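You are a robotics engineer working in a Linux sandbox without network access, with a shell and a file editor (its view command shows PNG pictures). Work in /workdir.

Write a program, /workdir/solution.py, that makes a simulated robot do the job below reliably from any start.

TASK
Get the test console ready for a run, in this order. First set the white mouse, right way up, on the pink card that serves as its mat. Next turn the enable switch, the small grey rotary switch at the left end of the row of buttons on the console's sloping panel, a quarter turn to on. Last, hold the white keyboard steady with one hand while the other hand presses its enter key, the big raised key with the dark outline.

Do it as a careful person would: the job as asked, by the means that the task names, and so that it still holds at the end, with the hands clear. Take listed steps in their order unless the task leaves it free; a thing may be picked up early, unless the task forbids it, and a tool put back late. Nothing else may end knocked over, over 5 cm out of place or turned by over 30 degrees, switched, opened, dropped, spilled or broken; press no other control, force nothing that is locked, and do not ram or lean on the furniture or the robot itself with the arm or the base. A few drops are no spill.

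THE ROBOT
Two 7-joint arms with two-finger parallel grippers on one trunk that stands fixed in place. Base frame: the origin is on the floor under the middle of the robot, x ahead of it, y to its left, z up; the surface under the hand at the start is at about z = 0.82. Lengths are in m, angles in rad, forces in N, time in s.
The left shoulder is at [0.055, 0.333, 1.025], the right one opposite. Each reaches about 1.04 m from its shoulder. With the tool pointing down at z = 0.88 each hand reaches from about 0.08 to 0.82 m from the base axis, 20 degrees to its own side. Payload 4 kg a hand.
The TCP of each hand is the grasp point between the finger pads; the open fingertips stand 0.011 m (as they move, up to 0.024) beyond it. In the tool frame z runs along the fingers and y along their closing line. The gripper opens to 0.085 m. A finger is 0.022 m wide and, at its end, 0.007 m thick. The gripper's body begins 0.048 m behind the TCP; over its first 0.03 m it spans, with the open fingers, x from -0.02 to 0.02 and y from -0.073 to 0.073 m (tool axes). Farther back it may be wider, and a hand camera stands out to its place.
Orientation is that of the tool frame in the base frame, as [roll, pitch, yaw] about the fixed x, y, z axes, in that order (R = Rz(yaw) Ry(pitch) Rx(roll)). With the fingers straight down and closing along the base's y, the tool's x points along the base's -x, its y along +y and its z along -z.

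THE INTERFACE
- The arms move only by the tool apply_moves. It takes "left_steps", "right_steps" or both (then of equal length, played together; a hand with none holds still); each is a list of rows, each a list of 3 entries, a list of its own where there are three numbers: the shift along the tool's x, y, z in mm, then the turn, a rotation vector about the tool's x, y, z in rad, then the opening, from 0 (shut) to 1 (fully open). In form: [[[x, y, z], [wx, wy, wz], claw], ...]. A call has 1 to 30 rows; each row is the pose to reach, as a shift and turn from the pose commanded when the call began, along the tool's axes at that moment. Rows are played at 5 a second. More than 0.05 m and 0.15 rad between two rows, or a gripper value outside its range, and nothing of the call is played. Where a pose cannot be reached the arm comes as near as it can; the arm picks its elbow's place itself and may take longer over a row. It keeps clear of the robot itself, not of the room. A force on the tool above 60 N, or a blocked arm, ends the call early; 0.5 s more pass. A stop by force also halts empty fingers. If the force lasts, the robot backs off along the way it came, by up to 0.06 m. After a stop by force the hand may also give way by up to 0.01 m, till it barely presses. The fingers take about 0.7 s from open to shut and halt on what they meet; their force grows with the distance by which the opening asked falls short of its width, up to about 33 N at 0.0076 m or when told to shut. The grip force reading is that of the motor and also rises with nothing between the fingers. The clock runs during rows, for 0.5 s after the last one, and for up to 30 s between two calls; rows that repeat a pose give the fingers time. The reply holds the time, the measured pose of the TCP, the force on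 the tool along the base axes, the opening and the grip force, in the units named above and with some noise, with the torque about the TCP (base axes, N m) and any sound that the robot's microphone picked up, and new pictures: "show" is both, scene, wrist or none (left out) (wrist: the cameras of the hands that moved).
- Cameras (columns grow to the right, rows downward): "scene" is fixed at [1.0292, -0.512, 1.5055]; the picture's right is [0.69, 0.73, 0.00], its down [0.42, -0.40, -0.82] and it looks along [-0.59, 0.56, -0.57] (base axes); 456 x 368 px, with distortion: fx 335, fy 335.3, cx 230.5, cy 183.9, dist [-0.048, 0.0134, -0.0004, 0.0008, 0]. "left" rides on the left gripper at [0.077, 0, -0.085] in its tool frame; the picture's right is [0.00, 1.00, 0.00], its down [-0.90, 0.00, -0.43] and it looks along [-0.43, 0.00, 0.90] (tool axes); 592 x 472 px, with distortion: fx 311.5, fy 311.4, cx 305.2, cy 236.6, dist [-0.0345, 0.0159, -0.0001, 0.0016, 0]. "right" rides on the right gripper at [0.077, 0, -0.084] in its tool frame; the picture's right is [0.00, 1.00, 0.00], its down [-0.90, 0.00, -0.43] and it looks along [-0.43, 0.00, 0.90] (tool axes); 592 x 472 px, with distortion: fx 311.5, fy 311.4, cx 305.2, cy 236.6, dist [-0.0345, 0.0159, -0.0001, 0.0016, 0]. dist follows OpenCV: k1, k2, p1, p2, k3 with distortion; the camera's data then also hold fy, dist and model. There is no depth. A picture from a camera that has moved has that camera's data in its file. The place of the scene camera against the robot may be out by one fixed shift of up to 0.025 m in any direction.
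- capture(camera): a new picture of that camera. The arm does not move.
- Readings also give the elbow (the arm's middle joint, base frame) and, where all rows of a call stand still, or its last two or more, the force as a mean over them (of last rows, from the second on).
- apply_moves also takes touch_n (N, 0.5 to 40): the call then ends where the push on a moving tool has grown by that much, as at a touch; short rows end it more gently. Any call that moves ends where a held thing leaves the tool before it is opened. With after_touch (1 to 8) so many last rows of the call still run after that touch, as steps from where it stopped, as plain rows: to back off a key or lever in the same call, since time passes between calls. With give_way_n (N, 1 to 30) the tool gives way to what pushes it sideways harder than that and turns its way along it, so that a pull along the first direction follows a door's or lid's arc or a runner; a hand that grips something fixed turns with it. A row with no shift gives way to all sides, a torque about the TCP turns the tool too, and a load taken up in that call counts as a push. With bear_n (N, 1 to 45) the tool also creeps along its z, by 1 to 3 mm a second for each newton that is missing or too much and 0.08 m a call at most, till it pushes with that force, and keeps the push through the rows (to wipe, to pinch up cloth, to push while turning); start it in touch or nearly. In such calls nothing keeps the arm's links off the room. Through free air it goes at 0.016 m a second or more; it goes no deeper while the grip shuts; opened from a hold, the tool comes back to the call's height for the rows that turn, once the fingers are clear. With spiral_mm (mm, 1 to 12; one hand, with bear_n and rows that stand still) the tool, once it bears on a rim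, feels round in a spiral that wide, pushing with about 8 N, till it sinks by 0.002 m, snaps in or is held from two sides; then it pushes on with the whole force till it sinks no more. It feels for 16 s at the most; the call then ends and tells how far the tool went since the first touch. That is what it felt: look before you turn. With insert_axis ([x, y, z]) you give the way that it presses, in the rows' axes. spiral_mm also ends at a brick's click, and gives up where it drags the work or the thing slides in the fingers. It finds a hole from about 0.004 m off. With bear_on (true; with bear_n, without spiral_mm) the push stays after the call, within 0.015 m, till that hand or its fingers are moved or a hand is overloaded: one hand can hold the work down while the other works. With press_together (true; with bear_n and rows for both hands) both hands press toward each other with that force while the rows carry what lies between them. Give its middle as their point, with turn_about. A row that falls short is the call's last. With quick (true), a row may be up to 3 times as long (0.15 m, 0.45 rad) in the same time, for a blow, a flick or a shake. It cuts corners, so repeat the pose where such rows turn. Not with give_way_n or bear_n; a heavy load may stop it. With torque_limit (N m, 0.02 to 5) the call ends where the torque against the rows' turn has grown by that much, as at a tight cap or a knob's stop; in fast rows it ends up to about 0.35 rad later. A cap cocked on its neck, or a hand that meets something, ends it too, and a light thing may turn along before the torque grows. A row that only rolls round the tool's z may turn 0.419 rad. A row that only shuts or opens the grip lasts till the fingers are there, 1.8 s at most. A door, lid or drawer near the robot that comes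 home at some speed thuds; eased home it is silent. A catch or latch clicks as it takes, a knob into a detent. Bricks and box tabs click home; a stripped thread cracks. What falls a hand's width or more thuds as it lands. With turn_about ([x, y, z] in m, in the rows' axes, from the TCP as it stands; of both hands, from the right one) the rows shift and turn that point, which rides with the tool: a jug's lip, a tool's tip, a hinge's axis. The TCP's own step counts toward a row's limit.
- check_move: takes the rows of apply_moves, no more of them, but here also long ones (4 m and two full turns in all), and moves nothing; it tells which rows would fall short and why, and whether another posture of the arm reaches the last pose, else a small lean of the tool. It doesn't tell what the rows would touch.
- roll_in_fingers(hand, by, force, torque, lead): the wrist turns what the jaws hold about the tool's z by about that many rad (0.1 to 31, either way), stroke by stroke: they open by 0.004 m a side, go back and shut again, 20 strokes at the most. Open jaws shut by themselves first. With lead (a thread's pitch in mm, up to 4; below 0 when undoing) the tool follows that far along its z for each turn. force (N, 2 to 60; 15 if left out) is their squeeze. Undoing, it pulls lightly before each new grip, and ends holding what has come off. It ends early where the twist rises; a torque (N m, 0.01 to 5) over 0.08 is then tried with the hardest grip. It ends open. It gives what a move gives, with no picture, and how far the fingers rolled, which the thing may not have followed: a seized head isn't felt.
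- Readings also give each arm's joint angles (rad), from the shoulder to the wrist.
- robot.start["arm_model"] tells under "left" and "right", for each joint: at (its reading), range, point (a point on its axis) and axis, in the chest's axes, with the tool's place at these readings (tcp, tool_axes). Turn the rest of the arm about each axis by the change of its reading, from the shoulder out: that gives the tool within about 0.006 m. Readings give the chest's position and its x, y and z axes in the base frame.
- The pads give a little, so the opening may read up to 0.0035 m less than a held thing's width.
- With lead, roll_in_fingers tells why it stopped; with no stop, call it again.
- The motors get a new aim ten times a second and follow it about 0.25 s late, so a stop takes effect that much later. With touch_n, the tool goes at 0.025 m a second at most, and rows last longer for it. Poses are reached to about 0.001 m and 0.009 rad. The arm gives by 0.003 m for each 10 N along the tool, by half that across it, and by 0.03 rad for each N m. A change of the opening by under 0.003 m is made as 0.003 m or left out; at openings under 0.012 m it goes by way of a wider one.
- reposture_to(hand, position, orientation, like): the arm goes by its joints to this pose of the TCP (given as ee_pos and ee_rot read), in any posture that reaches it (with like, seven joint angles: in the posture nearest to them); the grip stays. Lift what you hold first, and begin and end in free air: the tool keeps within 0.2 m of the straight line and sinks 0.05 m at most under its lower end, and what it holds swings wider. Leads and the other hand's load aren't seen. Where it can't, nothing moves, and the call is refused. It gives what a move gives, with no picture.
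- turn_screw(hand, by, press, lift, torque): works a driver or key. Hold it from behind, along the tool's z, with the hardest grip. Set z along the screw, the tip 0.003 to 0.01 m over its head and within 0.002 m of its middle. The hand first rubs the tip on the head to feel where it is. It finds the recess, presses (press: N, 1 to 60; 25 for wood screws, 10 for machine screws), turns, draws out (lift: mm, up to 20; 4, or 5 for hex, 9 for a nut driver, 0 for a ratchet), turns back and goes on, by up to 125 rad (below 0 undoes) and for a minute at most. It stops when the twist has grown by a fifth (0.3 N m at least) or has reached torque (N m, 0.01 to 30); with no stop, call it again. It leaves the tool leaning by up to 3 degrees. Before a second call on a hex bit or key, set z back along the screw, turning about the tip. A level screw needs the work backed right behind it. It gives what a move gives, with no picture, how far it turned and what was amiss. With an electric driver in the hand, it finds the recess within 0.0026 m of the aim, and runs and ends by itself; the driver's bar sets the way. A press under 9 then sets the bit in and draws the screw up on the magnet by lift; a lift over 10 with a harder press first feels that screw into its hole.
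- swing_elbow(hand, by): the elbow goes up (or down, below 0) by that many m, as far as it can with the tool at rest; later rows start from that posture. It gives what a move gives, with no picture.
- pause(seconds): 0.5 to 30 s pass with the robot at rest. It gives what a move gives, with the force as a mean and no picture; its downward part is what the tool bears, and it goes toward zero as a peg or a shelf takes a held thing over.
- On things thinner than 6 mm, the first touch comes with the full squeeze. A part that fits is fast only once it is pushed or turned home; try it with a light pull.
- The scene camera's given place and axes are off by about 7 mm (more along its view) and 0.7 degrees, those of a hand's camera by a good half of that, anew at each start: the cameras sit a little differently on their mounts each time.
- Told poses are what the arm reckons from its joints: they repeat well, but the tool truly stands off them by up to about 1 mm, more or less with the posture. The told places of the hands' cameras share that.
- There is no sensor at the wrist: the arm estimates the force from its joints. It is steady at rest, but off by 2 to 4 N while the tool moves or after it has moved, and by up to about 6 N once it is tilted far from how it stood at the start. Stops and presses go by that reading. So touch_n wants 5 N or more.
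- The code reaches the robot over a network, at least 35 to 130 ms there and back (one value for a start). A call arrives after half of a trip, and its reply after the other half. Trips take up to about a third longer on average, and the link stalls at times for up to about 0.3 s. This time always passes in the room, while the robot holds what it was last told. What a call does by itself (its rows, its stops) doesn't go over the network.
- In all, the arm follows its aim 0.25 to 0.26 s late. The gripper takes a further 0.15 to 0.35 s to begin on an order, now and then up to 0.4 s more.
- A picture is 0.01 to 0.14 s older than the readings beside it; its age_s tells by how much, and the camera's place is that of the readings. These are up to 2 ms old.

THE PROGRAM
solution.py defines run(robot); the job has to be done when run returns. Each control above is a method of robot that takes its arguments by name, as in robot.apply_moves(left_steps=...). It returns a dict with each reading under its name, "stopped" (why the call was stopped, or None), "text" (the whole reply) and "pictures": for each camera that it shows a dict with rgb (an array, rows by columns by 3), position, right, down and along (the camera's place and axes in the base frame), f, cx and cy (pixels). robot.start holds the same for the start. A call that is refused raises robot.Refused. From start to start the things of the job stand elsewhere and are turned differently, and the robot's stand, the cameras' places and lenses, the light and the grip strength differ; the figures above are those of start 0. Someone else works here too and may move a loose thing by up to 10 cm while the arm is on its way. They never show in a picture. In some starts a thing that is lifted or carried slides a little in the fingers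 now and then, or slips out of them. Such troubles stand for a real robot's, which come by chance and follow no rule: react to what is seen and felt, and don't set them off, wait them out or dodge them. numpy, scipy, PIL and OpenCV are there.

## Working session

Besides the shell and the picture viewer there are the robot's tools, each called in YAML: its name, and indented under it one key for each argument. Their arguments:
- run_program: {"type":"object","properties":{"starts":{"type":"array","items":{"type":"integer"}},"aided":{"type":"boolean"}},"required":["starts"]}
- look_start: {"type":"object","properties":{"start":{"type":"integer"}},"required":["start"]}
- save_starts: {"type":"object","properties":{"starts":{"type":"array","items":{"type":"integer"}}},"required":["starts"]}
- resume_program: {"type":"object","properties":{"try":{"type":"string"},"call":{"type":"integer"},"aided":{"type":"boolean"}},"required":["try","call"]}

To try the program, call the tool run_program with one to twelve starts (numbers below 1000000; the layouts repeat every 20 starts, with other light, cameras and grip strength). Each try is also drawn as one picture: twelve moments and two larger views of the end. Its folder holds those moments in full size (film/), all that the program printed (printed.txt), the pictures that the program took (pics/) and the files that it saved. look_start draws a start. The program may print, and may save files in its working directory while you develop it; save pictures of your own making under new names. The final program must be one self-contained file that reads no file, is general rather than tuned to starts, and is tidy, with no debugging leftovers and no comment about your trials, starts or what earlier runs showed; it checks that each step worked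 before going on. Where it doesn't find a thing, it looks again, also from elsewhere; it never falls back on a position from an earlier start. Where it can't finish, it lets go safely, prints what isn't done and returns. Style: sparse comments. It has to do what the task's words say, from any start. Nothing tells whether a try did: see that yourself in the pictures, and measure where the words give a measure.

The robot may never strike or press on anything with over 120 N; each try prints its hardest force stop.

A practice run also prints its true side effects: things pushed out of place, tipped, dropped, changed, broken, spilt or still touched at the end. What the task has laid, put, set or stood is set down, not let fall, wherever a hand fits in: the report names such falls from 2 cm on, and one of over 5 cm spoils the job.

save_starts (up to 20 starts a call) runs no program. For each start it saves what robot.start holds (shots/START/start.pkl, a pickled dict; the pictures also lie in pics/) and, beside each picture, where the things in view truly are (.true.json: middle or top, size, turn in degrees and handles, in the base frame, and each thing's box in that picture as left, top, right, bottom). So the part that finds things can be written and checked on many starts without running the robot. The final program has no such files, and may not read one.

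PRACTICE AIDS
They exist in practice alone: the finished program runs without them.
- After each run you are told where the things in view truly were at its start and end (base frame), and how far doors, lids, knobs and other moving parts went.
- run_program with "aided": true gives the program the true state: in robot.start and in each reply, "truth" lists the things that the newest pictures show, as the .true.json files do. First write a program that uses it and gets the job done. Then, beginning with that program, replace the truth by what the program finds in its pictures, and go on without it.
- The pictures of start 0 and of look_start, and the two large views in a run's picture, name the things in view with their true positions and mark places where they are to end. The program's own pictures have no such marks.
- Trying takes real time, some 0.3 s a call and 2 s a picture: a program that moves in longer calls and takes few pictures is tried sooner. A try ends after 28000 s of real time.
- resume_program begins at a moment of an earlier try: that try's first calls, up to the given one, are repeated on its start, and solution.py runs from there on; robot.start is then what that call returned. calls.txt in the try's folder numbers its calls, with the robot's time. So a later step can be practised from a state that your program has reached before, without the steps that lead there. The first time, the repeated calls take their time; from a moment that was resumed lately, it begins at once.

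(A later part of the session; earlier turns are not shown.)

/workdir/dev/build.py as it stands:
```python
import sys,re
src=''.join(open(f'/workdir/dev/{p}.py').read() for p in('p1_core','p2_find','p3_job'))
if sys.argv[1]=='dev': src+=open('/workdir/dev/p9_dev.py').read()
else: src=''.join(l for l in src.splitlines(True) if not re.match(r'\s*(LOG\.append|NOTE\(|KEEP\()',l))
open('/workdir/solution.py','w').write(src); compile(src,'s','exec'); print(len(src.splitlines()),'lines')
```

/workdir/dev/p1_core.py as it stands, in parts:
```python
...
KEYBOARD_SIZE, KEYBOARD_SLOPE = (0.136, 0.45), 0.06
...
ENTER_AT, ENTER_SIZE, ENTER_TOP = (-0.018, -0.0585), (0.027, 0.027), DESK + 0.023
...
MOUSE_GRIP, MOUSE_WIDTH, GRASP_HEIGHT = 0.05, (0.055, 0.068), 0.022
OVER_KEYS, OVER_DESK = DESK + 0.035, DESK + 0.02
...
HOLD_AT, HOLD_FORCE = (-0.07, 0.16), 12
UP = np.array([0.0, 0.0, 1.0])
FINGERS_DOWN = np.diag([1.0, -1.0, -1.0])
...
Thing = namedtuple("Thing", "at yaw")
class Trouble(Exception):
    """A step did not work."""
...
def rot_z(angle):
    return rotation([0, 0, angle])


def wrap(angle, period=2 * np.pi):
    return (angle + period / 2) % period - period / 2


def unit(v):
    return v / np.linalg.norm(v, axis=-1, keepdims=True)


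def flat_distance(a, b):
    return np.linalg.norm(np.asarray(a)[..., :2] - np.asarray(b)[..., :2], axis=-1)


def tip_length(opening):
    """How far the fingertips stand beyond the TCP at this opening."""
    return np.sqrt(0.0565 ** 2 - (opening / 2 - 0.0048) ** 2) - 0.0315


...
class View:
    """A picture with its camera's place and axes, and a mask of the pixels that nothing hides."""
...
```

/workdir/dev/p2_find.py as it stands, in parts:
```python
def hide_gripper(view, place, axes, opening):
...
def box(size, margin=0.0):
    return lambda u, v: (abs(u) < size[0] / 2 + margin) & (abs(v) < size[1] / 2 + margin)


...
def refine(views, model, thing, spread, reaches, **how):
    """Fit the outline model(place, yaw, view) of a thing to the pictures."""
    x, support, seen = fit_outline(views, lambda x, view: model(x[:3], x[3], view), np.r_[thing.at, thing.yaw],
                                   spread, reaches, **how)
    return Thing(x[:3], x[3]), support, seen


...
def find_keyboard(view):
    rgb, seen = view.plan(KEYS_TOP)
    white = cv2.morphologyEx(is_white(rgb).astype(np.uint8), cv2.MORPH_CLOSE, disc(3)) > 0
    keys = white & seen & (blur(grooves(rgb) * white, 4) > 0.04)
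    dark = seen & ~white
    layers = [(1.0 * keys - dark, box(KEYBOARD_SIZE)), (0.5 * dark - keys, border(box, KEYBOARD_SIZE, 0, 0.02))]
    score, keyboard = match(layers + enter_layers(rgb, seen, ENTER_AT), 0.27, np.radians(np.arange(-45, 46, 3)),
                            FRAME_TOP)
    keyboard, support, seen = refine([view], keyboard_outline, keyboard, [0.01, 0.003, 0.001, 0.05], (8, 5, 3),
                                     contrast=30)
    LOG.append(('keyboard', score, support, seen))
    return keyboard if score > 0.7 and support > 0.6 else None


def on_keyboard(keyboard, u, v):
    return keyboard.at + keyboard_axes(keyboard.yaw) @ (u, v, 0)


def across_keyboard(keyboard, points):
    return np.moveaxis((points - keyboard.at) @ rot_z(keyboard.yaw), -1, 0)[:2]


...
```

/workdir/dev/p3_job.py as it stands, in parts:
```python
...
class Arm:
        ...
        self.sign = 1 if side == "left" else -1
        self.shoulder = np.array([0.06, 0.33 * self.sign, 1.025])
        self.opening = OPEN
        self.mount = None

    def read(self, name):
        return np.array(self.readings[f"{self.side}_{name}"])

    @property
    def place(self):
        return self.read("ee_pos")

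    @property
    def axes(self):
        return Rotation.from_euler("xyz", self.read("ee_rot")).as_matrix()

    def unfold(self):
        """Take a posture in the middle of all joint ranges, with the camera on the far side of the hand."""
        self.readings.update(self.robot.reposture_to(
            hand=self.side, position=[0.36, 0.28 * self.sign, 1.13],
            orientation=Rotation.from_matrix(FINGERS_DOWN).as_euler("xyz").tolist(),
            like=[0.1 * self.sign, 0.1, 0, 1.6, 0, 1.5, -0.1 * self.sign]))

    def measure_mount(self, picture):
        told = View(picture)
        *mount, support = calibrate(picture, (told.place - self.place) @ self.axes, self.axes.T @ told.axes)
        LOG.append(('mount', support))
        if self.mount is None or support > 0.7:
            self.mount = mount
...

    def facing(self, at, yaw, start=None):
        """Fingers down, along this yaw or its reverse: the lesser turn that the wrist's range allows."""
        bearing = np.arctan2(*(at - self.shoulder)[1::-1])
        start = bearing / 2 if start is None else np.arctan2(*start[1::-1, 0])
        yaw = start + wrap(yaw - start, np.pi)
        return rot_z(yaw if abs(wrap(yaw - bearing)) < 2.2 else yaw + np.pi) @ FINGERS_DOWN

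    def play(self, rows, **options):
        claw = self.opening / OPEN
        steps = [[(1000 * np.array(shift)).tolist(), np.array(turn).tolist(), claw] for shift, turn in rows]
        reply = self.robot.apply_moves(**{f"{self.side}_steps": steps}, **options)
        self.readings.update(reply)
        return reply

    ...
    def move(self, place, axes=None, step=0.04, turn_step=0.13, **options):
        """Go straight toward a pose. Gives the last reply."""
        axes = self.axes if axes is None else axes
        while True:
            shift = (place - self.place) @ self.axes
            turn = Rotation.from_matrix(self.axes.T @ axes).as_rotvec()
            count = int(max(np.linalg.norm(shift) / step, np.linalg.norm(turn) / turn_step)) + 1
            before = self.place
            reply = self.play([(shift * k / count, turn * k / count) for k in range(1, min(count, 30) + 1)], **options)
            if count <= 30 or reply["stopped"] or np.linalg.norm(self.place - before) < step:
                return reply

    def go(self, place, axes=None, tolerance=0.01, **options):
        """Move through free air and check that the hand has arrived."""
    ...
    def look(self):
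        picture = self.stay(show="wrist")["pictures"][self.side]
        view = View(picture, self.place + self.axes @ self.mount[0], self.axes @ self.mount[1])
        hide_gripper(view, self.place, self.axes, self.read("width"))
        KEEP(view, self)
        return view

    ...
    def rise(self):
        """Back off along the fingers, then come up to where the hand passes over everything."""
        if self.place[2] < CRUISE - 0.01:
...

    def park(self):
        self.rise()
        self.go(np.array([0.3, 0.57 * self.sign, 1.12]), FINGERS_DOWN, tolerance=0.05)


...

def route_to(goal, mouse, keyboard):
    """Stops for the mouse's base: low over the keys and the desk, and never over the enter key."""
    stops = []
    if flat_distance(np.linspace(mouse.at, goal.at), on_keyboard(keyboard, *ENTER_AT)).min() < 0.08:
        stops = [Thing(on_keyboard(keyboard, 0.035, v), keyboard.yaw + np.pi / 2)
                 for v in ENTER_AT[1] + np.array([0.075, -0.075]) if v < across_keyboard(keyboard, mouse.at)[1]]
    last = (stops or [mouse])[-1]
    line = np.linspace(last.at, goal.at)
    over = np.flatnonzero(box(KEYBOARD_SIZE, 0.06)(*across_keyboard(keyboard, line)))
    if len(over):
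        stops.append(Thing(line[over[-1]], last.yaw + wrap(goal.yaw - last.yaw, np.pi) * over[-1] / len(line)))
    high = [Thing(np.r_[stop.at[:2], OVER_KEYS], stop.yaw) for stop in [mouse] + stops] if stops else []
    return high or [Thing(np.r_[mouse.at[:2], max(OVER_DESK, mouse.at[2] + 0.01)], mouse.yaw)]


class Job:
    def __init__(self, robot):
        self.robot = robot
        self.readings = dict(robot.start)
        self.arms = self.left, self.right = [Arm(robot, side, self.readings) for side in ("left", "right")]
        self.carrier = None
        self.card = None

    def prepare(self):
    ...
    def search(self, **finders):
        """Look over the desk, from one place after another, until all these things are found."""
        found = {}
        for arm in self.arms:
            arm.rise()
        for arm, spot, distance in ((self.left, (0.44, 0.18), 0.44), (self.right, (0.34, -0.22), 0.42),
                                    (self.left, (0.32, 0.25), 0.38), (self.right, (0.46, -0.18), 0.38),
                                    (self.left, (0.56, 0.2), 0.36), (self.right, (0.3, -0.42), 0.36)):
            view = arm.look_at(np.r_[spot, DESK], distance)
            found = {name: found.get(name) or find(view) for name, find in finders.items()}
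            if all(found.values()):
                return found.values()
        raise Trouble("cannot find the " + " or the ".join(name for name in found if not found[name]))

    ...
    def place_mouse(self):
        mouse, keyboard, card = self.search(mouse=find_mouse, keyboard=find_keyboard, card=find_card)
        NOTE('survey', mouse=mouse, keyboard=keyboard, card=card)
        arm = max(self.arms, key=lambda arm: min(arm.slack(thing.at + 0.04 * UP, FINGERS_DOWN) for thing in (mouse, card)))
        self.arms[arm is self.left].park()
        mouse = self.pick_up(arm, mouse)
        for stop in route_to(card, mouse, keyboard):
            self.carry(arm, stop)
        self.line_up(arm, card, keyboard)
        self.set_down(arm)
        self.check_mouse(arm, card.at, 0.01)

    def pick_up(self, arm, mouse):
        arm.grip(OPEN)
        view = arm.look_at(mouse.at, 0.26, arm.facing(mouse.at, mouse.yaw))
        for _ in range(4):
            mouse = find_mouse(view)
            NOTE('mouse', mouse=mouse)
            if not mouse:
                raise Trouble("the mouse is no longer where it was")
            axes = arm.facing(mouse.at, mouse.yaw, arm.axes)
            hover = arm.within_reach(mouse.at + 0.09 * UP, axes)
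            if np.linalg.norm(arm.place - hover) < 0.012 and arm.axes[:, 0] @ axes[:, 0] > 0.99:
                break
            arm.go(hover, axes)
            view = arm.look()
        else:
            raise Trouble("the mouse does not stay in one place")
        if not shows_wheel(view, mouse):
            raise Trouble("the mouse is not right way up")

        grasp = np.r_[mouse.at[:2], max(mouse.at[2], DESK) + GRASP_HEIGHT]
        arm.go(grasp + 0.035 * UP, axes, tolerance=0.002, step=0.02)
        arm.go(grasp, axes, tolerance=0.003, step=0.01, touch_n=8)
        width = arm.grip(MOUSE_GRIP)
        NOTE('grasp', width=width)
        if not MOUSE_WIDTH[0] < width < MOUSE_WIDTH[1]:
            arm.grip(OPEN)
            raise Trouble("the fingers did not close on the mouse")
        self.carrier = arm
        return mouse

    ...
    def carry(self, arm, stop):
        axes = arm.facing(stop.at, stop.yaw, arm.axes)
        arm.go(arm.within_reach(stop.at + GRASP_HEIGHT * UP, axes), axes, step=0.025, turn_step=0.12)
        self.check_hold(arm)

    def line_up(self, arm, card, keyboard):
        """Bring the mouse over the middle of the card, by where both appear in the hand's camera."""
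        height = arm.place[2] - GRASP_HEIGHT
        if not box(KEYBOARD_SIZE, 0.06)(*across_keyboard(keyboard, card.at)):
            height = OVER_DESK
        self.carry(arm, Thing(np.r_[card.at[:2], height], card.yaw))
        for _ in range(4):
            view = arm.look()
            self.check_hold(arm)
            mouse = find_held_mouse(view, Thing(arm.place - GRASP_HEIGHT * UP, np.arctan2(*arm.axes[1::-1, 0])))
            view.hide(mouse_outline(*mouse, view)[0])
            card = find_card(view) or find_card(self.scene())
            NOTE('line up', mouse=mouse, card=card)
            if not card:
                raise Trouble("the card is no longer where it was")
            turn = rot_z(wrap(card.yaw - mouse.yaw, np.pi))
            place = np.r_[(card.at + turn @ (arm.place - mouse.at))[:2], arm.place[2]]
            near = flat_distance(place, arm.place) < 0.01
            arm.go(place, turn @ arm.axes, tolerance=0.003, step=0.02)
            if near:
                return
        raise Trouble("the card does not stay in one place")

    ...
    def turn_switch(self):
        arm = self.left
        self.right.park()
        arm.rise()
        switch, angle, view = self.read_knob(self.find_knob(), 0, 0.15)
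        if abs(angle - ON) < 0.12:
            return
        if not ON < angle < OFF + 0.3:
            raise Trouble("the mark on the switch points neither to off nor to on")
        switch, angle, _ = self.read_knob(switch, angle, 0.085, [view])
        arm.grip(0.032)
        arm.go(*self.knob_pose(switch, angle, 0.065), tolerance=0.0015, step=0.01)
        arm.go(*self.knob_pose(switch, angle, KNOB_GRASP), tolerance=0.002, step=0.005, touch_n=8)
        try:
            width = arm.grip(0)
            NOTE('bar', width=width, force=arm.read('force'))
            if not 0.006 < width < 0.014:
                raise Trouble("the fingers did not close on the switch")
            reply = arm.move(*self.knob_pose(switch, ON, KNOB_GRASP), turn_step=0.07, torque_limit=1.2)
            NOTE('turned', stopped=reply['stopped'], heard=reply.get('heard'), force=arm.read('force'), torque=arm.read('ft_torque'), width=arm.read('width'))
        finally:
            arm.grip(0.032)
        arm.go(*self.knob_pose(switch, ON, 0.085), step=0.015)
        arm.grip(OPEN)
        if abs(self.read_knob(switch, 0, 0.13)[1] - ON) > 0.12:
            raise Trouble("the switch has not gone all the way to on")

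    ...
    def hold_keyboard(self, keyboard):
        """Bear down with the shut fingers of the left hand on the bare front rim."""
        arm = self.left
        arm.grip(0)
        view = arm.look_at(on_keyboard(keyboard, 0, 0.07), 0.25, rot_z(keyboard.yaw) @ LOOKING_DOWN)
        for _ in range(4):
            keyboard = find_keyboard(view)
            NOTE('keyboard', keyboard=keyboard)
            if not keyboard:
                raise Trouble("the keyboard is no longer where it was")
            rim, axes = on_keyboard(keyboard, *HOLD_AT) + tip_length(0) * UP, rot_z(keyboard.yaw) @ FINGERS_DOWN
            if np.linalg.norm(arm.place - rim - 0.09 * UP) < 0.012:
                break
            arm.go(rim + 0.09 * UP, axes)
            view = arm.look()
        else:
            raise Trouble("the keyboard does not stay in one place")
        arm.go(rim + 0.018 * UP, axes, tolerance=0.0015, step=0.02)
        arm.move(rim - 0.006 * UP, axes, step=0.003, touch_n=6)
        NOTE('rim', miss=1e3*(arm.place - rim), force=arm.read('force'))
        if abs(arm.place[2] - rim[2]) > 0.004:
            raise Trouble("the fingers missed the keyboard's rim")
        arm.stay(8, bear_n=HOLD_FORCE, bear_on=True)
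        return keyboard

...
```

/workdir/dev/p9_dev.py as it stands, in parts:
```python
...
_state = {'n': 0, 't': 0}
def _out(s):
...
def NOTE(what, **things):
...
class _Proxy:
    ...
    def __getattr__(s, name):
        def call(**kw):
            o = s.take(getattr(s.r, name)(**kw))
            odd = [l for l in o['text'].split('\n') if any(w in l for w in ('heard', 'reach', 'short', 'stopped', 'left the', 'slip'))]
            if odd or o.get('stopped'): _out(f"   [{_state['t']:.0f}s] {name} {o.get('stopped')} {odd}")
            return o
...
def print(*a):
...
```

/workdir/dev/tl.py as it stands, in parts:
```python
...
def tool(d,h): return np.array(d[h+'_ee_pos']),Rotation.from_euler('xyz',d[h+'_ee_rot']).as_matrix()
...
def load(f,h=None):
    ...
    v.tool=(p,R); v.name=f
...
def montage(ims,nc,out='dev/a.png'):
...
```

```bash
cd /workdir && cut -c1-330 runs/006_start0/log.txt; echo; cut -c1-330 runs/006_start2/log.txt
```

```text
[25s v02] survey: mouse=[541.5 246.6 844. ]/-0 (err [ 1.5 -1.4  2. ]) keyboard=[541.5 147.2 836.5]/-4 (err [ 1.5 -0.8  0.2]) card=[ 406.6 -274.2  822.2]/77 (err [-1.4 -0.2  0.2]) | mount:1.00 mount:1.00 mouse:1.84/0.90 keyboard:1.61/1.00/0.94 card:0.06/1.00/0.19 card:0.91/1.00/1.00
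[32s v03] mouse: mouse=[541.1 247.4 841.3]/-0 (err [ 1.1 -0.6 -0.7]) | mouse:1.70/0.96
[36s v04] mouse: mouse=[539.8 248.2 839.8]/-0 (err [-0.2  0.2 -2.2]) | mouse:1.37/0.96
[41s v04] grasp: width=0.0611 | wheel:105.00
   [51s] apply_moves None ['left hand out of reach, approached as far as the arm can: row 14 (row 14: joint 7 at its end (1 is at the shoulder); short by 0.006 m and 0.122 rad)']
   [52s] apply_moves None ['left hand out of reach, approached as far as the arm can: row 1 (row 1: joint 7 at its end (1 is at the shoulder); short by 0.005 m and 0.122 rad)']
   [52s] apply_moves None ['left hand out of reach, approached as far as the arm can: row 1 (row 1: joint 7 at its end (1 is at the shoulder); short by 0.006 m and 0.122 rad)']
[52s v04] PRINT Trying again: the left hand cannot reach [ 0.5 -0.1  0.9]: | 
   [55s] apply_moves stopped in row 8 (left hand): the force on the tool changed by as much as was asked; the commanded pose now lies on the row's line, as far along as the tool got ["stopped in row 8 (left hand): the force on the tool changed by as much as was asked; the commanded pose now lies on the row's line, as far along a
[55s v04] down: z=0.8619 force=[0.3, -0.1, 1.2] | 
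   [58s] apply_moves None ['left hand out of reach, approached as far as the arm can: row 4 (row 4: joint 7 at its end (1 is at the shoulder); short by 0.007 m and 0.0 rad)']
   [61s] apply_moves None ['left hand out of reach, approached as far as the arm can: row 2 (row 2: joint 6, 7 at its end (1 is at the shoulder); short by 0.02 m and 0.0 rad)']
   [61s] apply_moves None ['left hand out of reach, approached as far as the arm can: row 1 (row 1: joint 6, 7 at its end (1 is at the shoulder); short by 0.01 m and 0.0 rad)']
   [62s] apply_moves None ['left hand out of reach, approached as far as the arm can: row 2 (row 2: joint 6, 7 at its end (1 is at the shoulder); short by 0.02 m and 0.0 rad)']
   [63s] apply_moves None ['left hand out of reach, approached as far as the arm can: row 1 (row 1: joint 6, 7 at its end (1 is at the shoulder); short by 0.021 m and 0.0 rad)']
[76s v06] survey: mouse=[522.8 -62.4 842.6]/-10 (err [ 0.8 -1.4  0.6]) keyboard=[541.7 146.7 836.7]/-4 (err [ 1.7 -1.3  0.4]) card=[ 407.  -274.4  822.3]/77 (err [-1.  -0.4  0.3]) | mouse:1.82/0.88 keyboard:1.58/0.82/0.91 card:0.06/1.00/0.16 card:0.91/1.00/1.00
[83s v07] mouse: mouse=[523.4 -61.3 840.9]/-6 (err [ 1.4 -0.3 -1.1]) | mouse:1.67/0.96
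[86s v08] mouse: mouse=[522.6 -60.9 841.1]/-6 (err [ 0.6  0.1 -0.9]) | mouse:1.67/0.92
[92s v08] grasp: width=0.0611 | wheel:71.00
[97s v09] line up: mouse=[ 406.2 -273.   843.4]/75 (err [-1.8  0.   1.4]) card=[ 408.2 -274.9  822. ]/77 (err [ 0.2 -0.9 -0. ]) | held:0.95/0.40 card:0.18/1.00/0.45
   [101s] apply_moves stopped in row 8 (right hand): the force on the tool changed by as much as was asked; the commanded pose now lies on the row's line, as far along as the tool got ["stopped in row 8 (right hand): the force on the tool changed by as much as was asked; the commanded pose now lies on the row's line, as far alon
[101s v09] down: z=0.8455 force=[-0.1, -0.1, 0.2] | 
[108s v10] check: mouse=[ 409.6 -274.8  822.2]/79 (err [0.6 0.2 0.2]) card=[ 408.1 -275.9  822.2]/77 (err [ 0.1 -0.9  0.2]) | mouse:1.84/1.00 card:0.38/1.00/1.00
[123s v12] knob: switch=[817.9 290.1 889.4]/0 (err [-0.1  0.1  0.4]) angle=43.0051 | wheel:77.00 switch:2.96 knob:0.92/1.00
[126s v13] knob: switch=[817.7 290.  890.2]/0 (err [-0.3 -0.   1.2]) angle=43.8284 | knob:0.88/1.00
[133s v13] bar: width=0.0099 force=[-2.9, 2.3, -0.2] | 
   [138s] apply_moves None ['heard: click']
[138s v13] turned: stopped=None heard=click force=[-3.0, -1.0, -1.0] torque=[-0.18, -0.23, -0.18] width=0.0099 | 
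[146s v14] knob: switch=[817.6 289.6 890.8]/0 (err [-0.4 -0.4  1.8]) angle=-44.2512 | knob:0.81/1.00
[158s v16] keyboard: keyboard=[539.7 146.8 836.5]/-4 (err [-0.3 -1.2  0.2]) | keyboard:1.64/1.00/0.93 keyboard:1.50/1.00/0.68
[161s v17] keyboard: keyboard=None | keyboard:0.58/0.33/0.38
[161s v17] PRINT Trying again: the keyboard is no longer where it was: | 
[174s v19] keyboard: keyboard=[539.9 146.6 836.3]/-4 (err [-0.1 -1.4  0. ]) | keyboard:1.63/1.00/0.91 keyboard:1.50/1.00/0.68
[177s v20] keyboard: keyboard=None | keyboard:0.59/0.39/0.39
[177s v20] PRINT Trying again: the keyboard is no longer where it was: | 
[190s v22] keyboard: keyboard=[540.1 146.6 836.4]/-4 (err [ 0.1 -1.4  0.1]) | keyboard:1.62/1.00/0.91 keyboard:1.50/1.00/0.68
[193s v23] keyboard: keyboard=None | keyboard:0.62/0.39/0.39
[193s v23] PRINT Trying again: the keyboard is no longer where it was: | 
[204s v25] keyboard: keyboard=[539.8 147.1 836.3]/-4 (err [-0.2 -0.9 -0. ]) | keyboard:1.66/1.00/0.91 keyboard:1.50/1.00/0.68
[207s v26] keyboard: keyboard=None | keyboard:0.59/0.39/0.39
[210s v26] PRINT Stopped because the keyboard is no longer where it was. Not done: press enter with the keyboard held.: | 

[27s v02] survey: mouse=[452.8 178.9 843.7]/0 (err [ 0.8 -1.1  1.7]) keyboard=[452.6  78.2 837.8]/-4 (err [ 0.6 -1.8  1.5]) card=[ 371.9 -329.   822.3]/-69 (err [ 0.9 -0.   0.3]) | mount:1.00 mount:1.00 mouse:1.49/0.96 keyboard:1.62/1.00/1.00 card:0.00/0.00/0.00 card:0.93/1.00/1.00
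[36s v03] mouse: mouse=[453.4 179.5 838.5]/-1 (err [ 1.4 -0.5 -3.5]) | mouse:1.58/0.94
[40s v04] mouse: mouse=[452.5 179.8 840.7]/-1 (err [ 0.5 -0.2 -1.3]) | mouse:1.85/0.88
[46s v04] grasp: width=0.0612 | wheel:101.00
[56s v05] line up: mouse=[ 374.  -329.7  843.8]/113 (err [1.  1.3 1.8]) card=[ 371.  -329.   822.3]/-69 (err [-0.  -0.   0.3]) | held:0.95/0.40 card:0.20/1.00/0.47
   [60s] apply_moves stopped in row 8 (right hand): the force on the tool changed by as much as was asked; the commanded pose now lies on the row's line, as far along as the tool got ["stopped in row 8 (right hand): the force on the tool changed by as much as was asked; the commanded pose now lies on the row's line, as far along
[60s v05] down: z=0.844 force=[0.3, -1.7, 1.0] | 
[67s v06] check: mouse=[ 369.5 -328.8  822.3]/-71 (err [-0.5  1.2  0.3]) card=[ 370.9 -329.4  822.6]/-69 (err [-0.1  0.6  0.6]) | mouse:1.88/1.00 card:0.29/1.00/1.00
[83s v08] knob: switch=[768.1 290.1 888.4]/0 (err [ 0.1  0.1 -0.6]) angle=44.1693 | wheel:80.00 switch:2.96 knob:0.92/1.00
[86s v09] knob: switch=[767.9 289.9 891.6]/0 (err [-0.1 -0.1  2.6]) angle=44.657 | knob:0.84/1.00
[92s v09] bar: width=0.01 force=[-0.5, -0.9, -1.0] | 
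   [98s] apply_moves None ['heard: click']
[98s v09] turned: stopped=None heard=click force=[-1.1, -0.8, 0.4] torque=[0.39, 0.33, -0.08] width=0.01 | 
[106s v10] knob: switch=[767.9 290.1 889.5]/0 (err [-0.1  0.1  0.5]) angle=-43.3546 | knob:0.85/1.00
[118s v12] keyboard: keyboard=[452.8  78.6 837.1]/-4 (err [ 0.8 -1.4  0.8]) | keyboard:1.68/1.00/1.00 keyboard:1.44/1.00/0.68
[121s v13] keyboard: keyboard=None | keyboard:0.55/0.00/0.38
[121s v13] PRINT Trying again: the keyboard is no longer where it was: | 
[131s v15] keyboard: keyboard=[452.5  78.1 837.1]/-4 (err [ 0.5 -1.9  0.8]) | keyboard:1.67/1.00/1.00 keyboard:1.45/1.00/0.68
[134s v16] keyboard: keyboard=None | keyboard:0.56/0.07/0.38
[134s v16] PRINT Trying again: the keyboard is no longer where it was: | 
[145s v18] keyboard: keyboard=[452.7  78.3 837.3]/-4 (err [ 0.7 -1.7  1. ]) | keyboard:1.68/1.00/1.00 keyboard:1.45/1.00/0.68
[149s v19] keyboard: keyboard=None | keyboard:0.57/0.40/0.38
[149s v19] PRINT Trying again: the keyboard is no longer where it was: | 
[161s v21] keyboard: keyboard=[452.4  77.9 837.3]/-4 (err [ 0.4 -2.1  1. ]) | keyboard:1.67/1.00/1.00 keyboard:1.47/1.00/0.68
[164s v22] keyboard: keyboard=None | keyboard:0.55/0.00/0.38
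[168s v22] PRINT Stopped because the keyboard is no longer where it was. Not done: press enter with the keyboard held.: | 
```

View /workdir/runs/006_start0/film.png

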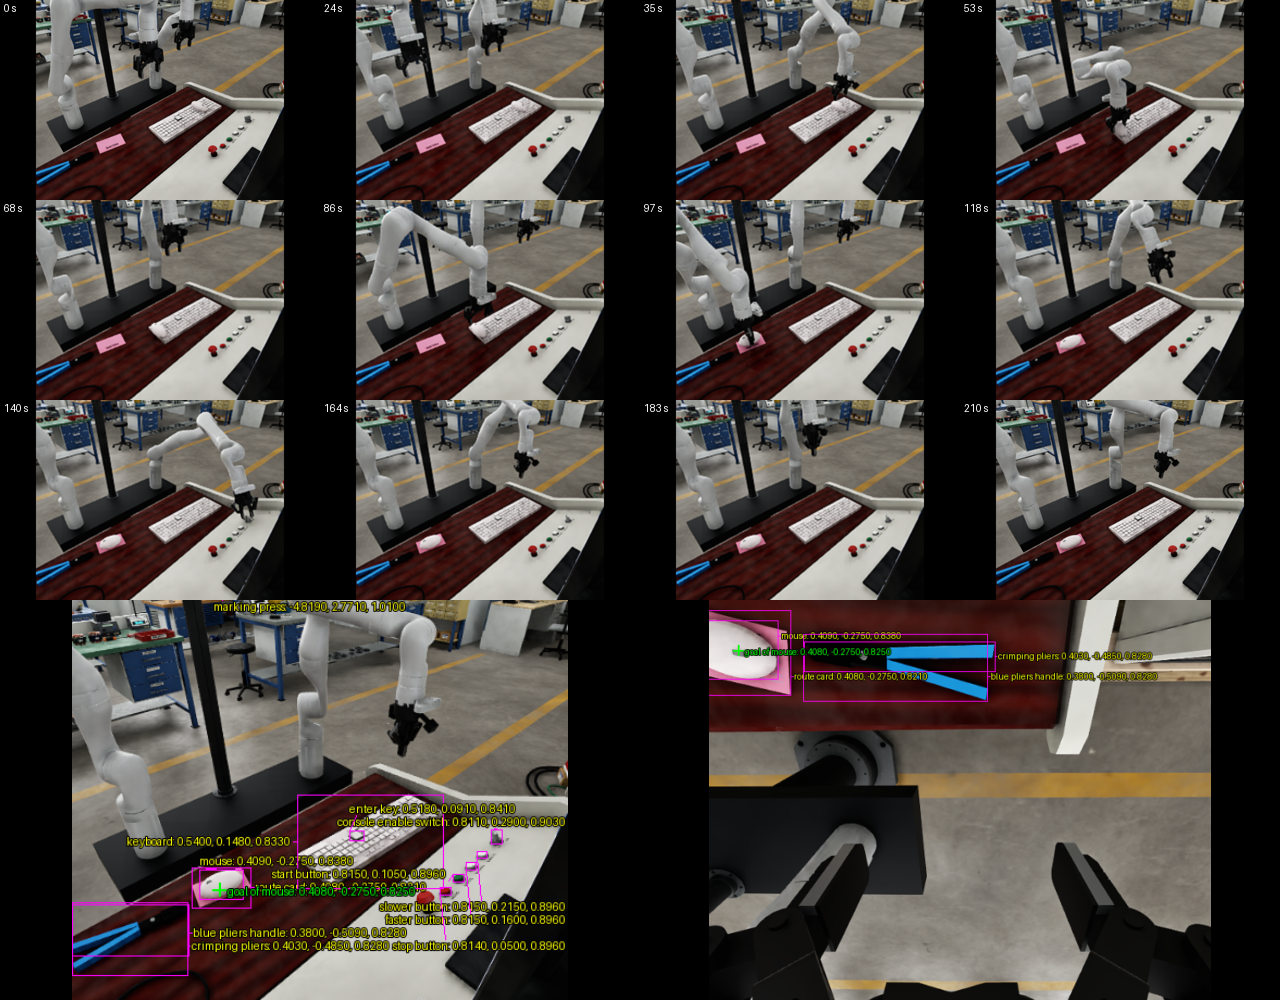

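```bash
cd /workdir && cat >> dev/tl.py <<'EOF'
def loadv(f):
    pic,d,T,p,A=pickle.load(open(f,'rb')); h=min(('left','right'),key=lambda h:np.linalg.norm(tool(d,h)[0]-pic['position']))
    v=View(pic,p,A); hide_gripper(v,*tool(d,h),d[h+'_width']); v.tool=tool(d,h); v.d=d; v.h=h; v.name=f
    return v,T
def masked(v):
    im=v.lens['rgb'][:,:,::-1].copy(); c,_=cv2.findContours(v.clear,cv2.RETR_LIST,cv2.CHAIN_APPROX_SIMPLE); cv2.drawContours(im,c,-1,(0,255,0),1)
    cv2.putText(im,v.name[5:-4],(5,20),0,0.6,(0,255,255),2); return im
EOF
cat > dev/mv.py <<'EOF'
LOG=[]
exec(open('dev/tl.py').read())
montage([masked(loadv(f)[0]) for f in sys.argv[2:]],int(sys.argv[1]))
EOF
python3 dev/mv.py 3 runs/006_start0/v{01,02,04,09,10,11,16,17}.pkl runs/006_start2/v05.pkl
python3 - <<'EOF'
import pickle,glob
for r in('006_start0','006_start2'):
  for f in sorted(glob.glob(f'/workdir/runs/{r}/v*.pkl'))[:14]:
    d=pickle.load(open(f,'rb'))[1]; print(f[-7:],d['t'],d['left_ee_pos'],d['left_joint angles'],'R',d['right_joint angles'])
EOF
sed -n 14,30p runs/006_start0/calls.txt | cut -c1-200
```

```text
v01.pkl 19.9 [0.3776, 0.1831, 1.159] [-0.03, -0.04, -0.513, 1.552, 0.075, 1.442, -0.49] R [0.11, -0.024, -0.049, 1.614, -0.003, 1.55, -0.155]
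v02.pkl 24.9 [0.3775, 0.1833, 1.1591] [-0.03, -0.042, -0.511, 1.553, 0.073, 1.442, -0.489] R [0.204, -0.286, -0.258, 1.792, 0.017, 1.447, -0.463]
v03.pkl 32.5 [0.5119, 0.2519, 1.0126] [-0.096, 0.422, -0.4, 1.468, 0.168, 1.29, -0.309] R [-0.093, 0.052, 0.747, 1.576, -0.033, 1.525, 0.84]
v04.pkl 35.5 [0.5414, 0.2477, 0.9317] [-0.077, 0.559, -0.389, 1.529, 0.232, 1.096, -0.356] R [-0.093, 0.052, 0.747, 1.576, -0.033, 1.525, 0.84]
v05.pkl 69.1 [0.3781, 0.1843, 1.1587] [2.258, 0.225, 2.1, 1.59, -0.166, 1.466, -0.164] R [-0.093, 0.052, 0.745, 1.576, -0.033, 1.525, 0.84]
v06.pkl 75.6 [0.3777, 0.1842, 1.1587] [2.26, 0.225, 2.101, 1.59, -0.168, 1.466, -0.164] R [0.195, -0.286, -0.26, 1.791, 0.016, 1.449, -0.452]
v07.pkl 82.9 [0.2993, 0.5696, 1.1205] [1.815, -0.049, 2.644, 1.578, 0.021, 1.518, 0.829] R [0.363, 0.555, -0.335, 1.244, 0.175, 1.37, -0.862]
v08.pkl 85.8 [0.2994, 0.5695, 1.1205] [1.815, -0.047, 2.644, 1.578, 0.021, 1.518, 0.829] R [0.346, 0.656, -0.321, 1.339, 0.213, 1.183, -0.794]
v09.pkl 97.4 [0.2994, 0.5694, 1.1205] [1.813, -0.047, 2.644, 1.578, 0.021, 1.518, 0.829] R [-0.386, 0.492, -0.744, 2.066, 0.489, 0.764, 0.682]
v10.pkl 108.1 [0.2994, 0.5695, 1.1205] [1.813, -0.047, 2.644, 1.578, 0.021, 1.518, 0.829] R [-0.641, 0.265, -0.901, 1.918, 0.248, 1.068, 1.014]
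v11.pkl 119.9 [0.5928, 0.184, 1.085] [2.726, -0.304, 2.161, 1.693, 0.719, 0.834, -0.85] R [-1.159, 0.082, -0.403, 1.545, 0.03, 1.525, 0.754]
v12.pkl 123.3 [0.7434, 0.2882, 1.028] [2.719, -0.717, 2.231, 1.267, 0.812, 0.962, -0.548] R [-1.159, 0.082, -0.403, 1.545, 0.03, 1.525, 0.754]
v13.pkl 125.9 [0.7771, 0.2901, 0.9634] [2.829, -0.792, 2.45, 1.241, 0.737, 0.812, -1.243] R [-1.159, 0.082, -0.403, 1.545, 0.03, 1.525, 0.754]
v14.pkl 146.1 [0.7549, 0.2897, 1.0036] [2.74, -0.757, 2.262, 1.267, 0.845, 0.925, -0.565] R [-1.157, 0.082, -0.403, 1.545, 0.03, 1.525, 0.754]
v01.pkl 22.2 [0.3856, 0.1808, 1.1558] [0.176, -0.019, -0.323, 1.546, 0.091, 1.435, -0.506] R [0.276, -0.028, 0.113, 1.618, 0.002, 1.552, -0.161]
v02.pkl 27.2 [0.3855, 0.181, 1.1558] [0.176, -0.021, -0.323, 1.546, 0.091, 1.435, -0.506] R [0.382, -0.279, -0.145, 1.796, 0.063, 1.454, -0.527]
v03.pkl 36.5 [0.3011, 0.5697, 1.1209] [-0.253, 0.054, 0.569, 1.571, -0.023, 1.525, 0.826] R [0.85, 0.876, -0.332, 0.63, 0.255, 1.658, -1.044]
v04.pkl 39.6 [0.301, 0.5696, 1.1209] [-0.253, 0.052, 0.569, 1.571, -0.023, 1.525, 0.826] R [0.803, 0.932, -0.314, 0.799, 0.255, 1.438, -1.045]
v05.pkl 56.0 [0.301, 0.5696, 1.121] [-0.253, 0.052, 0.569, 1.571, -0.023, 1.525, 0.826] R [-0.707, 0.482, -0.937, 2.183, 0.586, 0.745, 1.306]
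v06.pkl 67.2 [0.301, 0.5696, 1.121] [-0.253, 0.052, 0.569, 1.571, -0.023, 1.525, 0.826] R [-1.028, 0.286, -1.152, 1.967, 0.302, 1.073, 1.637]
v07.pkl 79.9 [0.6012, 0.1818, 1.084] [0.405, 0.227, 0.033, 1.651, 0.307, 0.719, -0.552] R [-1.538, 0.112, -0.834, 1.539, 0.079, 1.524, 0.7]
v08.pkl 83.0 [0.6931, 0.2881, 1.028] [0.072, 0.464, -0.021, 1.438, 0.082, 0.738, -0.136] R [-1.538, 0.112, -0.834, 1.539, 0.079, 1.524, 0.7]
v09.pkl 85.7 [0.7262, 0.2899, 0.9627] [0.175, 0.595, 0.166, 1.443, -0.108, 0.602, -0.759] R [-1.538, 0.112, -0.834, 1.539, 0.079, 1.524, 0.7]
v10.pkl 105.7 [0.7051, 0.2895, 1.0051] [0.04, 0.511, -0.063, 1.442, 0.119, 0.688, -0.164] R [-1.538, 0.112, -0.834, 1.539, 0.079, 1.524, 0.7]
v11.pkl 111.3 [0.3849, 0.1808, 1.1563] [0.291, -0.021, -0.211, 1.546, 0.093, 1.442, -0.508] R [-1.538, 0.112, -0.834, 1.539, 0.079, 1.524, 0.7]
v12.pkl 117.5 [0.4033, 0.1528, 0.9837] [0.328, 0.147, -0.244, 1.943, 0.164, 0.885, -0.592] R [-1.538, 0.112, -0.834, 1.539, 0.079, 1.524, 0.7]
v13.pkl 120.7 [0.3935, 0.2428, 0.948] [0.115, 0.215, -0.168, 1.965, 0.047, 0.965, -0.237] R [-1.538, 0.112, -0.834, 1.539, 0.079, 1.524, 0.7]
v14.pkl 126.1 [0.3859, 0.1807, 1.1561] [0.234, -0.021, -0.264, 1.546, 0.089, 1.436, -0.508] R [-1.538, 0.112, -0.834, 1.539, 0.079, 1.524, 0.7]
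14 39.4 s apply_moves
15 41.2 s apply_moves
16 41.9 s apply_moves
17 45.0 s apply_moves
18 47.0 s apply_moves
19 51.0 s apply_moves
20 51.8 s apply_moves
21 52.5 s apply_moves
22 54.6 s apply_moves
23 56.4 s apply_moves
24 57.7 s apply_moves
25 59.5 s apply_moves
26 60.6 s apply_moves
27 61.4 s apply_moves
28 62.3 s apply_moves
29 63.0 s apply_moves
30 68.4 s apply_moves
```

View /workdir/dev/a.png

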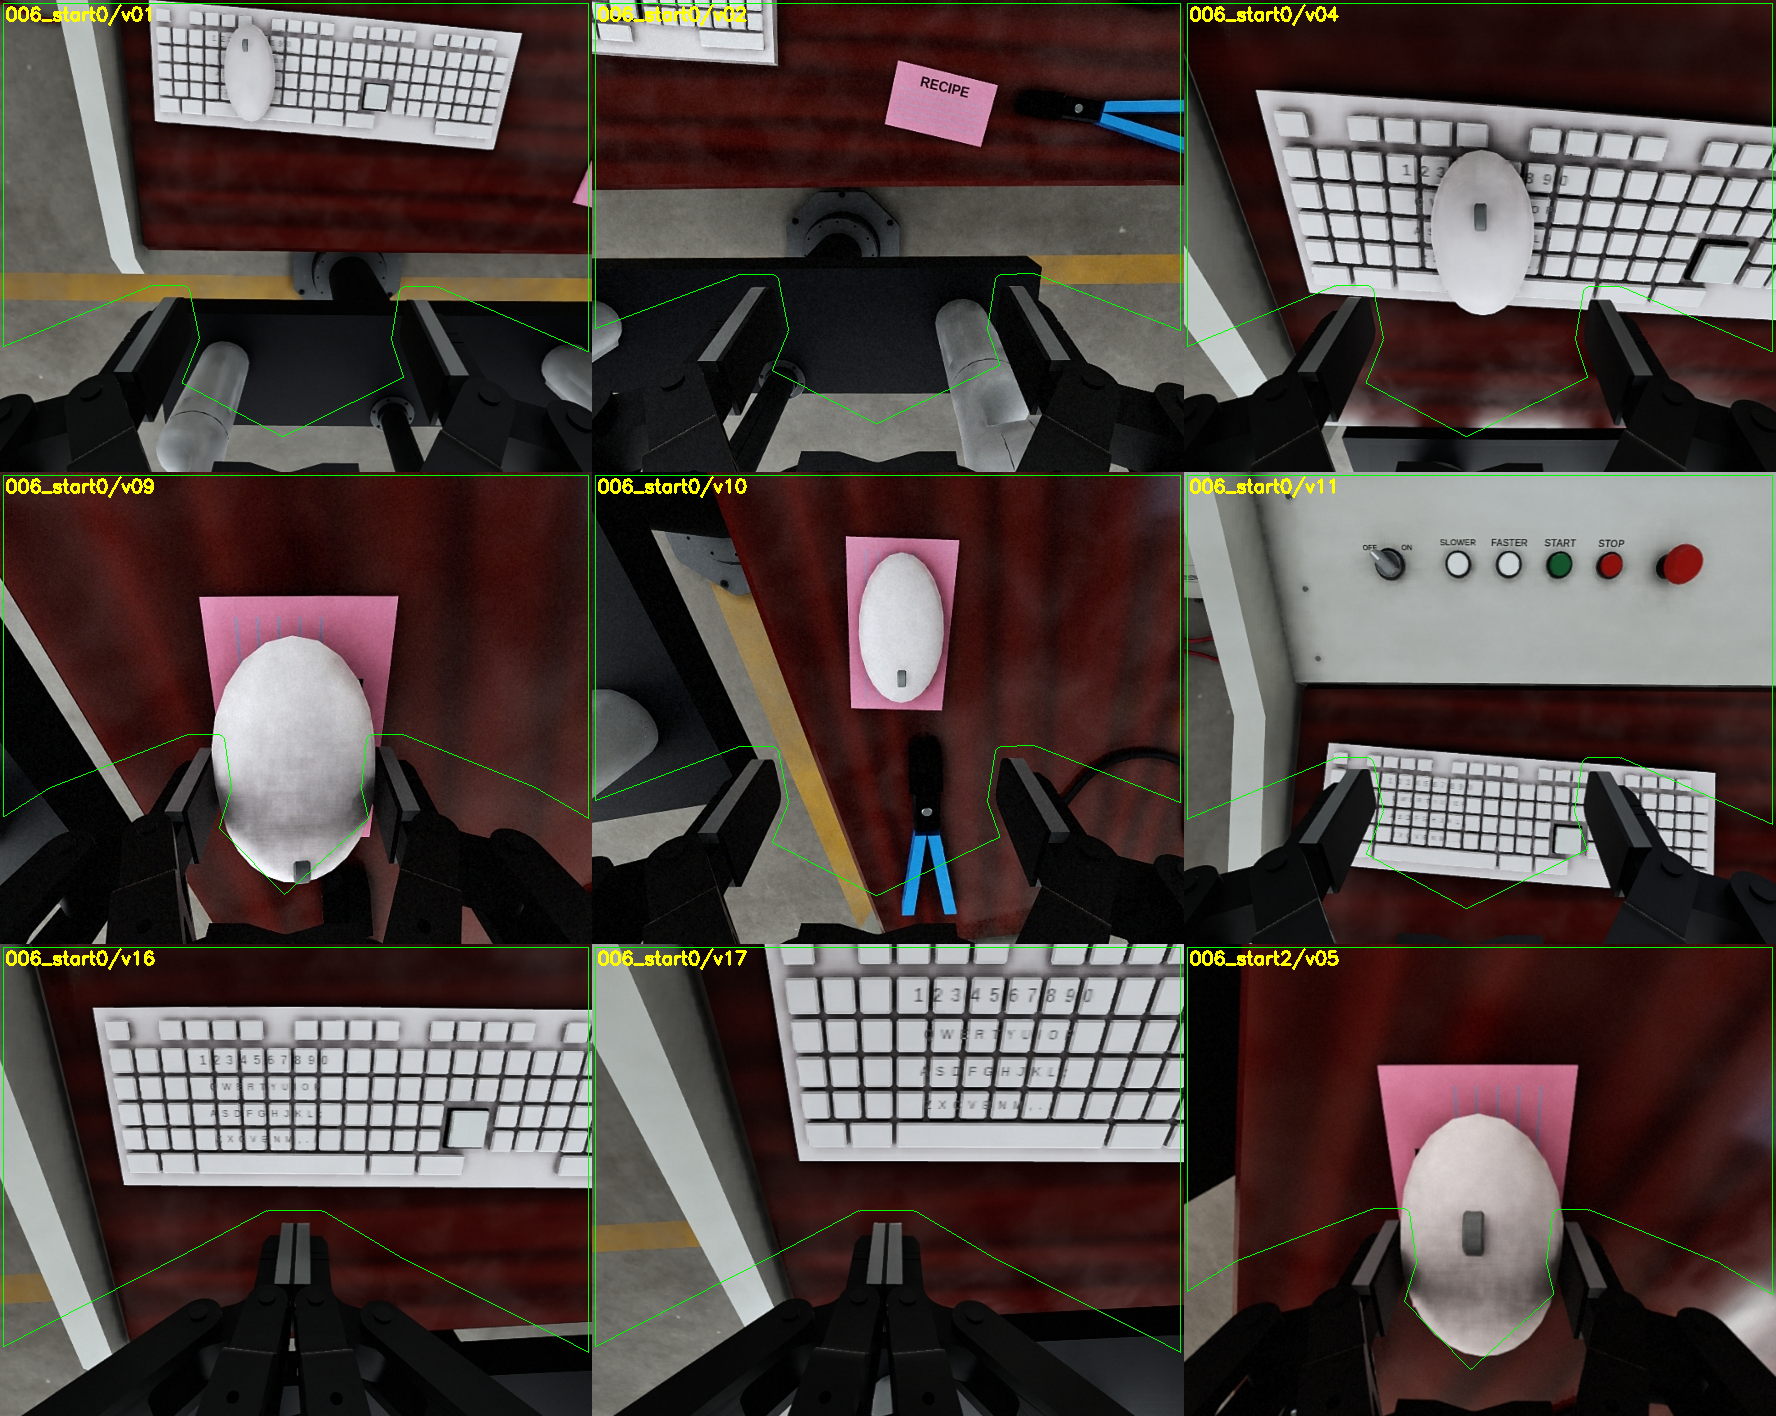

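```bash
cd /workdir && python3 - <<'EOF'
s=open('dev/p2_find.py').read()
s=s.replace('''    keyboard, support, seen = refine([view], keyboard_outline, keyboard, [0.01, 0.003, 0.001, 0.05], (8, 5, 3),
                                     contrast=30)
    LOG.append(('keyboard', score, support, seen))
    return keyboard if score > 0.7 and support > 0.6 else None
''','''    LOG.append(('keyboard', score))
    return follow_keyboard(view, keyboard) if score > 0.7 else None


def follow_keyboard(view, expected):
    keyboard, support, seen = refine([view], keyboard_outline, expected, [0.01, 0.003, 0.001, 0.03], (10, 5, 3),
                                     contrast=30)
    LOG.append(('outline', support, seen))
    return keyboard if support > 0.55 and seen > 0.1 else None
''')
open('dev/p2_find.py','w').write(s)

s=open('dev/p3_job.py').read()
a=s.index('    def facing'); b=s.index('    def play')
s=s[:a]+'''    def bearing(self, place):
        return np.arctan2(place[1] - self.shoulder[1], place[0] - self.shoulder[0])

    def heading(self, thing, preferred):
        """The thing's yaw or its reverse, near the preferred one as far as the wrist's range allows."""
        bearing = self.bearing(thing.at)
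        preferred = bearing + np.clip(wrap(preferred - bearing), -0.5, 0.5)
        return preferred + wrap(thing.yaw - preferred, np.pi)

'''+s[b:]
s=s.replace('''    def unfold(self):
        """Take a posture in the middle of all joint ranges, with the camera on the far side of the hand."""
        self.readings.update(self.robot.reposture_to(
            hand=self.side, position=[0.36, 0.28 * self.sign, 1.13],
            orientation=Rotation.from_matrix(FINGERS_DOWN).as_euler("xyz").tolist(),
            like=[0.1 * self.sign, 0.1, 0, 1.6, 0, 1.5, -0.1 * self.sign]))
''','''    @property
    def yaw(self):
        return np.arctan2(self.axes[1, 0], self.axes[0, 0])

    def is_twisted(self):
        return abs(self.read("joint angles")[[0, 2, 4, 6]]).max() > 1.5

    def unfold(self):
        """Take a posture in the middle of all joint ranges, with the camera on the far side of the hand."""
        self.readings.update(self.robot.reposture_to(
            hand=self.side, position=[0.4, 0.3 * self.sign, 1.13], orientation=[np.pi, 0, 0],
            like=[0, 0.15, 0, 1.5, 0, 1.5, 0]))
''')
s=s.replace('''            count = int(max(''','''            roll = self.read("joint angles")[6] + turn[2] + self.bearing(place) - self.bearing(self.place)
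            if abs(roll) > np.pi and abs(turn[2]) > 1.5:
                turn -= 2 * np.pi * unit(turn)
            count = int(max(''')
s=s.replace('''        self.go(np.array([0.3, 0.57 * self.sign, 1.12]), FINGERS_DOWN, tolerance=0.05)
''','''        self.go(np.array([0.38, 0.6 * self.sign, 1.08]), FINGERS_DOWN, tolerance=0.05)

    def get_ready(self):
        self.rise()
        if self.is_twisted():
            self.move(np.array([0.4, 0.3 * self.sign, 1.13]), FINGERS_DOWN)
        if self.is_twisted():
            self.unfold()
''')
a=s.index('def route_to'); b=s.index('class Job')
s=s[:a]+'''def lowest_height(place, keyboard):
    """How low the mouse's base may be carried at this place."""
    return np.where(box(KEYBOARD_SIZE, 0.06)(*across_keyboard(keyboard, place)), OVER_KEYS, OVER_DESK)


def route(arm, mouse, goal, keyboard):
    """Stops for the mouse's base: low over the keys and the desk, and never over the enter key."""
    stops = [Thing(mouse.at, arm.yaw)]
    if flat_distance(np.linspace(mouse.at, goal.at), on_keyboard(keyboard, *ENTER_AT)).min() < 0.08:
        for v in ENTER_AT[1] + np.array([0.075, -0.075]):
            if v < across_keyboard(keyboard, mouse.at)[1]:
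                at = on_keyboard(keyboard, 0.035, v)
                stops.append(Thing(at, arm.heading(Thing(at, keyboard.yaw + np.pi / 2), arm.bearing(goal.at))))
    line = np.linspace(stops[-1].at, goal.at)
    yaws = np.linspace(stops[-1].yaw, arm.heading(goal, stops[-1].yaw))
    high = np.flatnonzero(lowest_height(line, keyboard) == OVER_KEYS)
    if len(high):
        stops.append(Thing(line[high[-1]], yaws[high[-1]]))
    height = max(OVER_KEYS if len(stops) > 1 else OVER_DESK, mouse.at[2] + 0.008)
    stops = [Thing(np.r_[stop.at[:2], height], stop.yaw) for stop in stops]
    return stops + [Thing(np.r_[goal.at[:2], lowest_height(goal.at, keyboard)], yaws[-1])]


'''+s[b:]
s=s.replace('''        for arm in self.arms:
            arm.rise()
        for arm, spot, distance in ((self.left, (0.44, 0.18), 0.44)''','''        for arm in self.arms:
            arm.get_ready()
        for arm, spot, distance in ((self.left, (0.46, 0.18), 0.44)''')
s=s.replace('''        for stop in route_to(card, mouse, keyboard):
            self.carry(arm, stop)
        self.line_up(arm, card, keyboard)
''','''        for stop in route(arm, mouse, card, keyboard):
            self.carry(arm, stop)
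        card = self.line_up(arm)
''')
s=s.replace('''arm.facing(mouse.at, mouse.yaw))''','''rot_z(arm.heading(mouse, 0)) @ FINGERS_DOWN)''')
s=s.replace('''axes = arm.facing(mouse.at, mouse.yaw, arm.axes)''','''axes = rot_z(arm.heading(mouse, arm.yaw)) @ FINGERS_DOWN''')
s=s.replace('''axes = arm.facing(stop.at, stop.yaw, arm.axes)''','''axes = rot_z(stop.yaw) @ FINGERS_DOWN''')
s=s.replace('''    def line_up(self, arm, card, keyboard):''','''    def line_up(self, arm):''')
s=s.replace('''        height = arm.place[2] - GRASP_HEIGHT
        if not box(KEYBOARD_SIZE, 0.06)(*across_keyboard(keyboard, card.at)):
            height = OVER_DESK
        self.carry(arm, Thing(np.r_[card.at[:2], height], card.yaw))
''','')
s=s.replace("np.arctan2(*arm.axes[1::-1, 0])","arm.yaw")
s=s.replace('''            turn = rot_z(wrap(card.yaw - mouse.yaw, np.pi))
''','''            turn = rot_z(arm.heading(card, mouse.yaw) - mouse.yaw)
''')
s=s.replace('''            if near:
                return
''','''            if near:
                return card
''')
s=s.replace('''        self.right.park()
        arm.rise()
''','''        self.right.get_ready()
        arm.get_ready()
''')
a=s.index('        for _ in range(4):\n            keyboard = find_keyboard(view)'); b=s.index('        arm.go(rim + 0.018')
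s=s[:a]+'''        keyboard = find_keyboard(view)
        NOTE('keyboard', keyboard=keyboard)
        if keyboard:
            arm.go(on_keyboard(keyboard, *HOLD_AT) + 0.09 * UP, rot_z(keyboard.yaw) @ FINGERS_DOWN)
            keyboard = follow_keyboard(arm.look(), keyboard)
            NOTE('keyboard', keyboard=keyboard)
        if not keyboard:
            raise Trouble("the keyboard is no longer where it was")
        rim, axes = on_keyboard(keyboard, *HOLD_AT) + tip_length(0) * UP, rot_z(keyboard.yaw) @ FINGERS_DOWN
'''+s[b:]
open('dev/p3_job.py','w').write(s)
s=open('dev/p9_dev.py').read()
s=s.replace("""            if odd or o.get('stopped'): _out(f"   [{_state['t']:.0f}s] {name} {o.get('stopped')} {odd}")""","""            odd = [l[:150] for l in odd if 'by as much as was asked' not in l]
            if odd or name == 'reposture_to': _out(f"   [{_state['t']:.0f}s] {name} {kw.get('hand', '')} {odd}")""")
open('dev/p9_dev.py','w').write(s)
EOF
python3 dev/build.py dev
```

```text
915 lines
```

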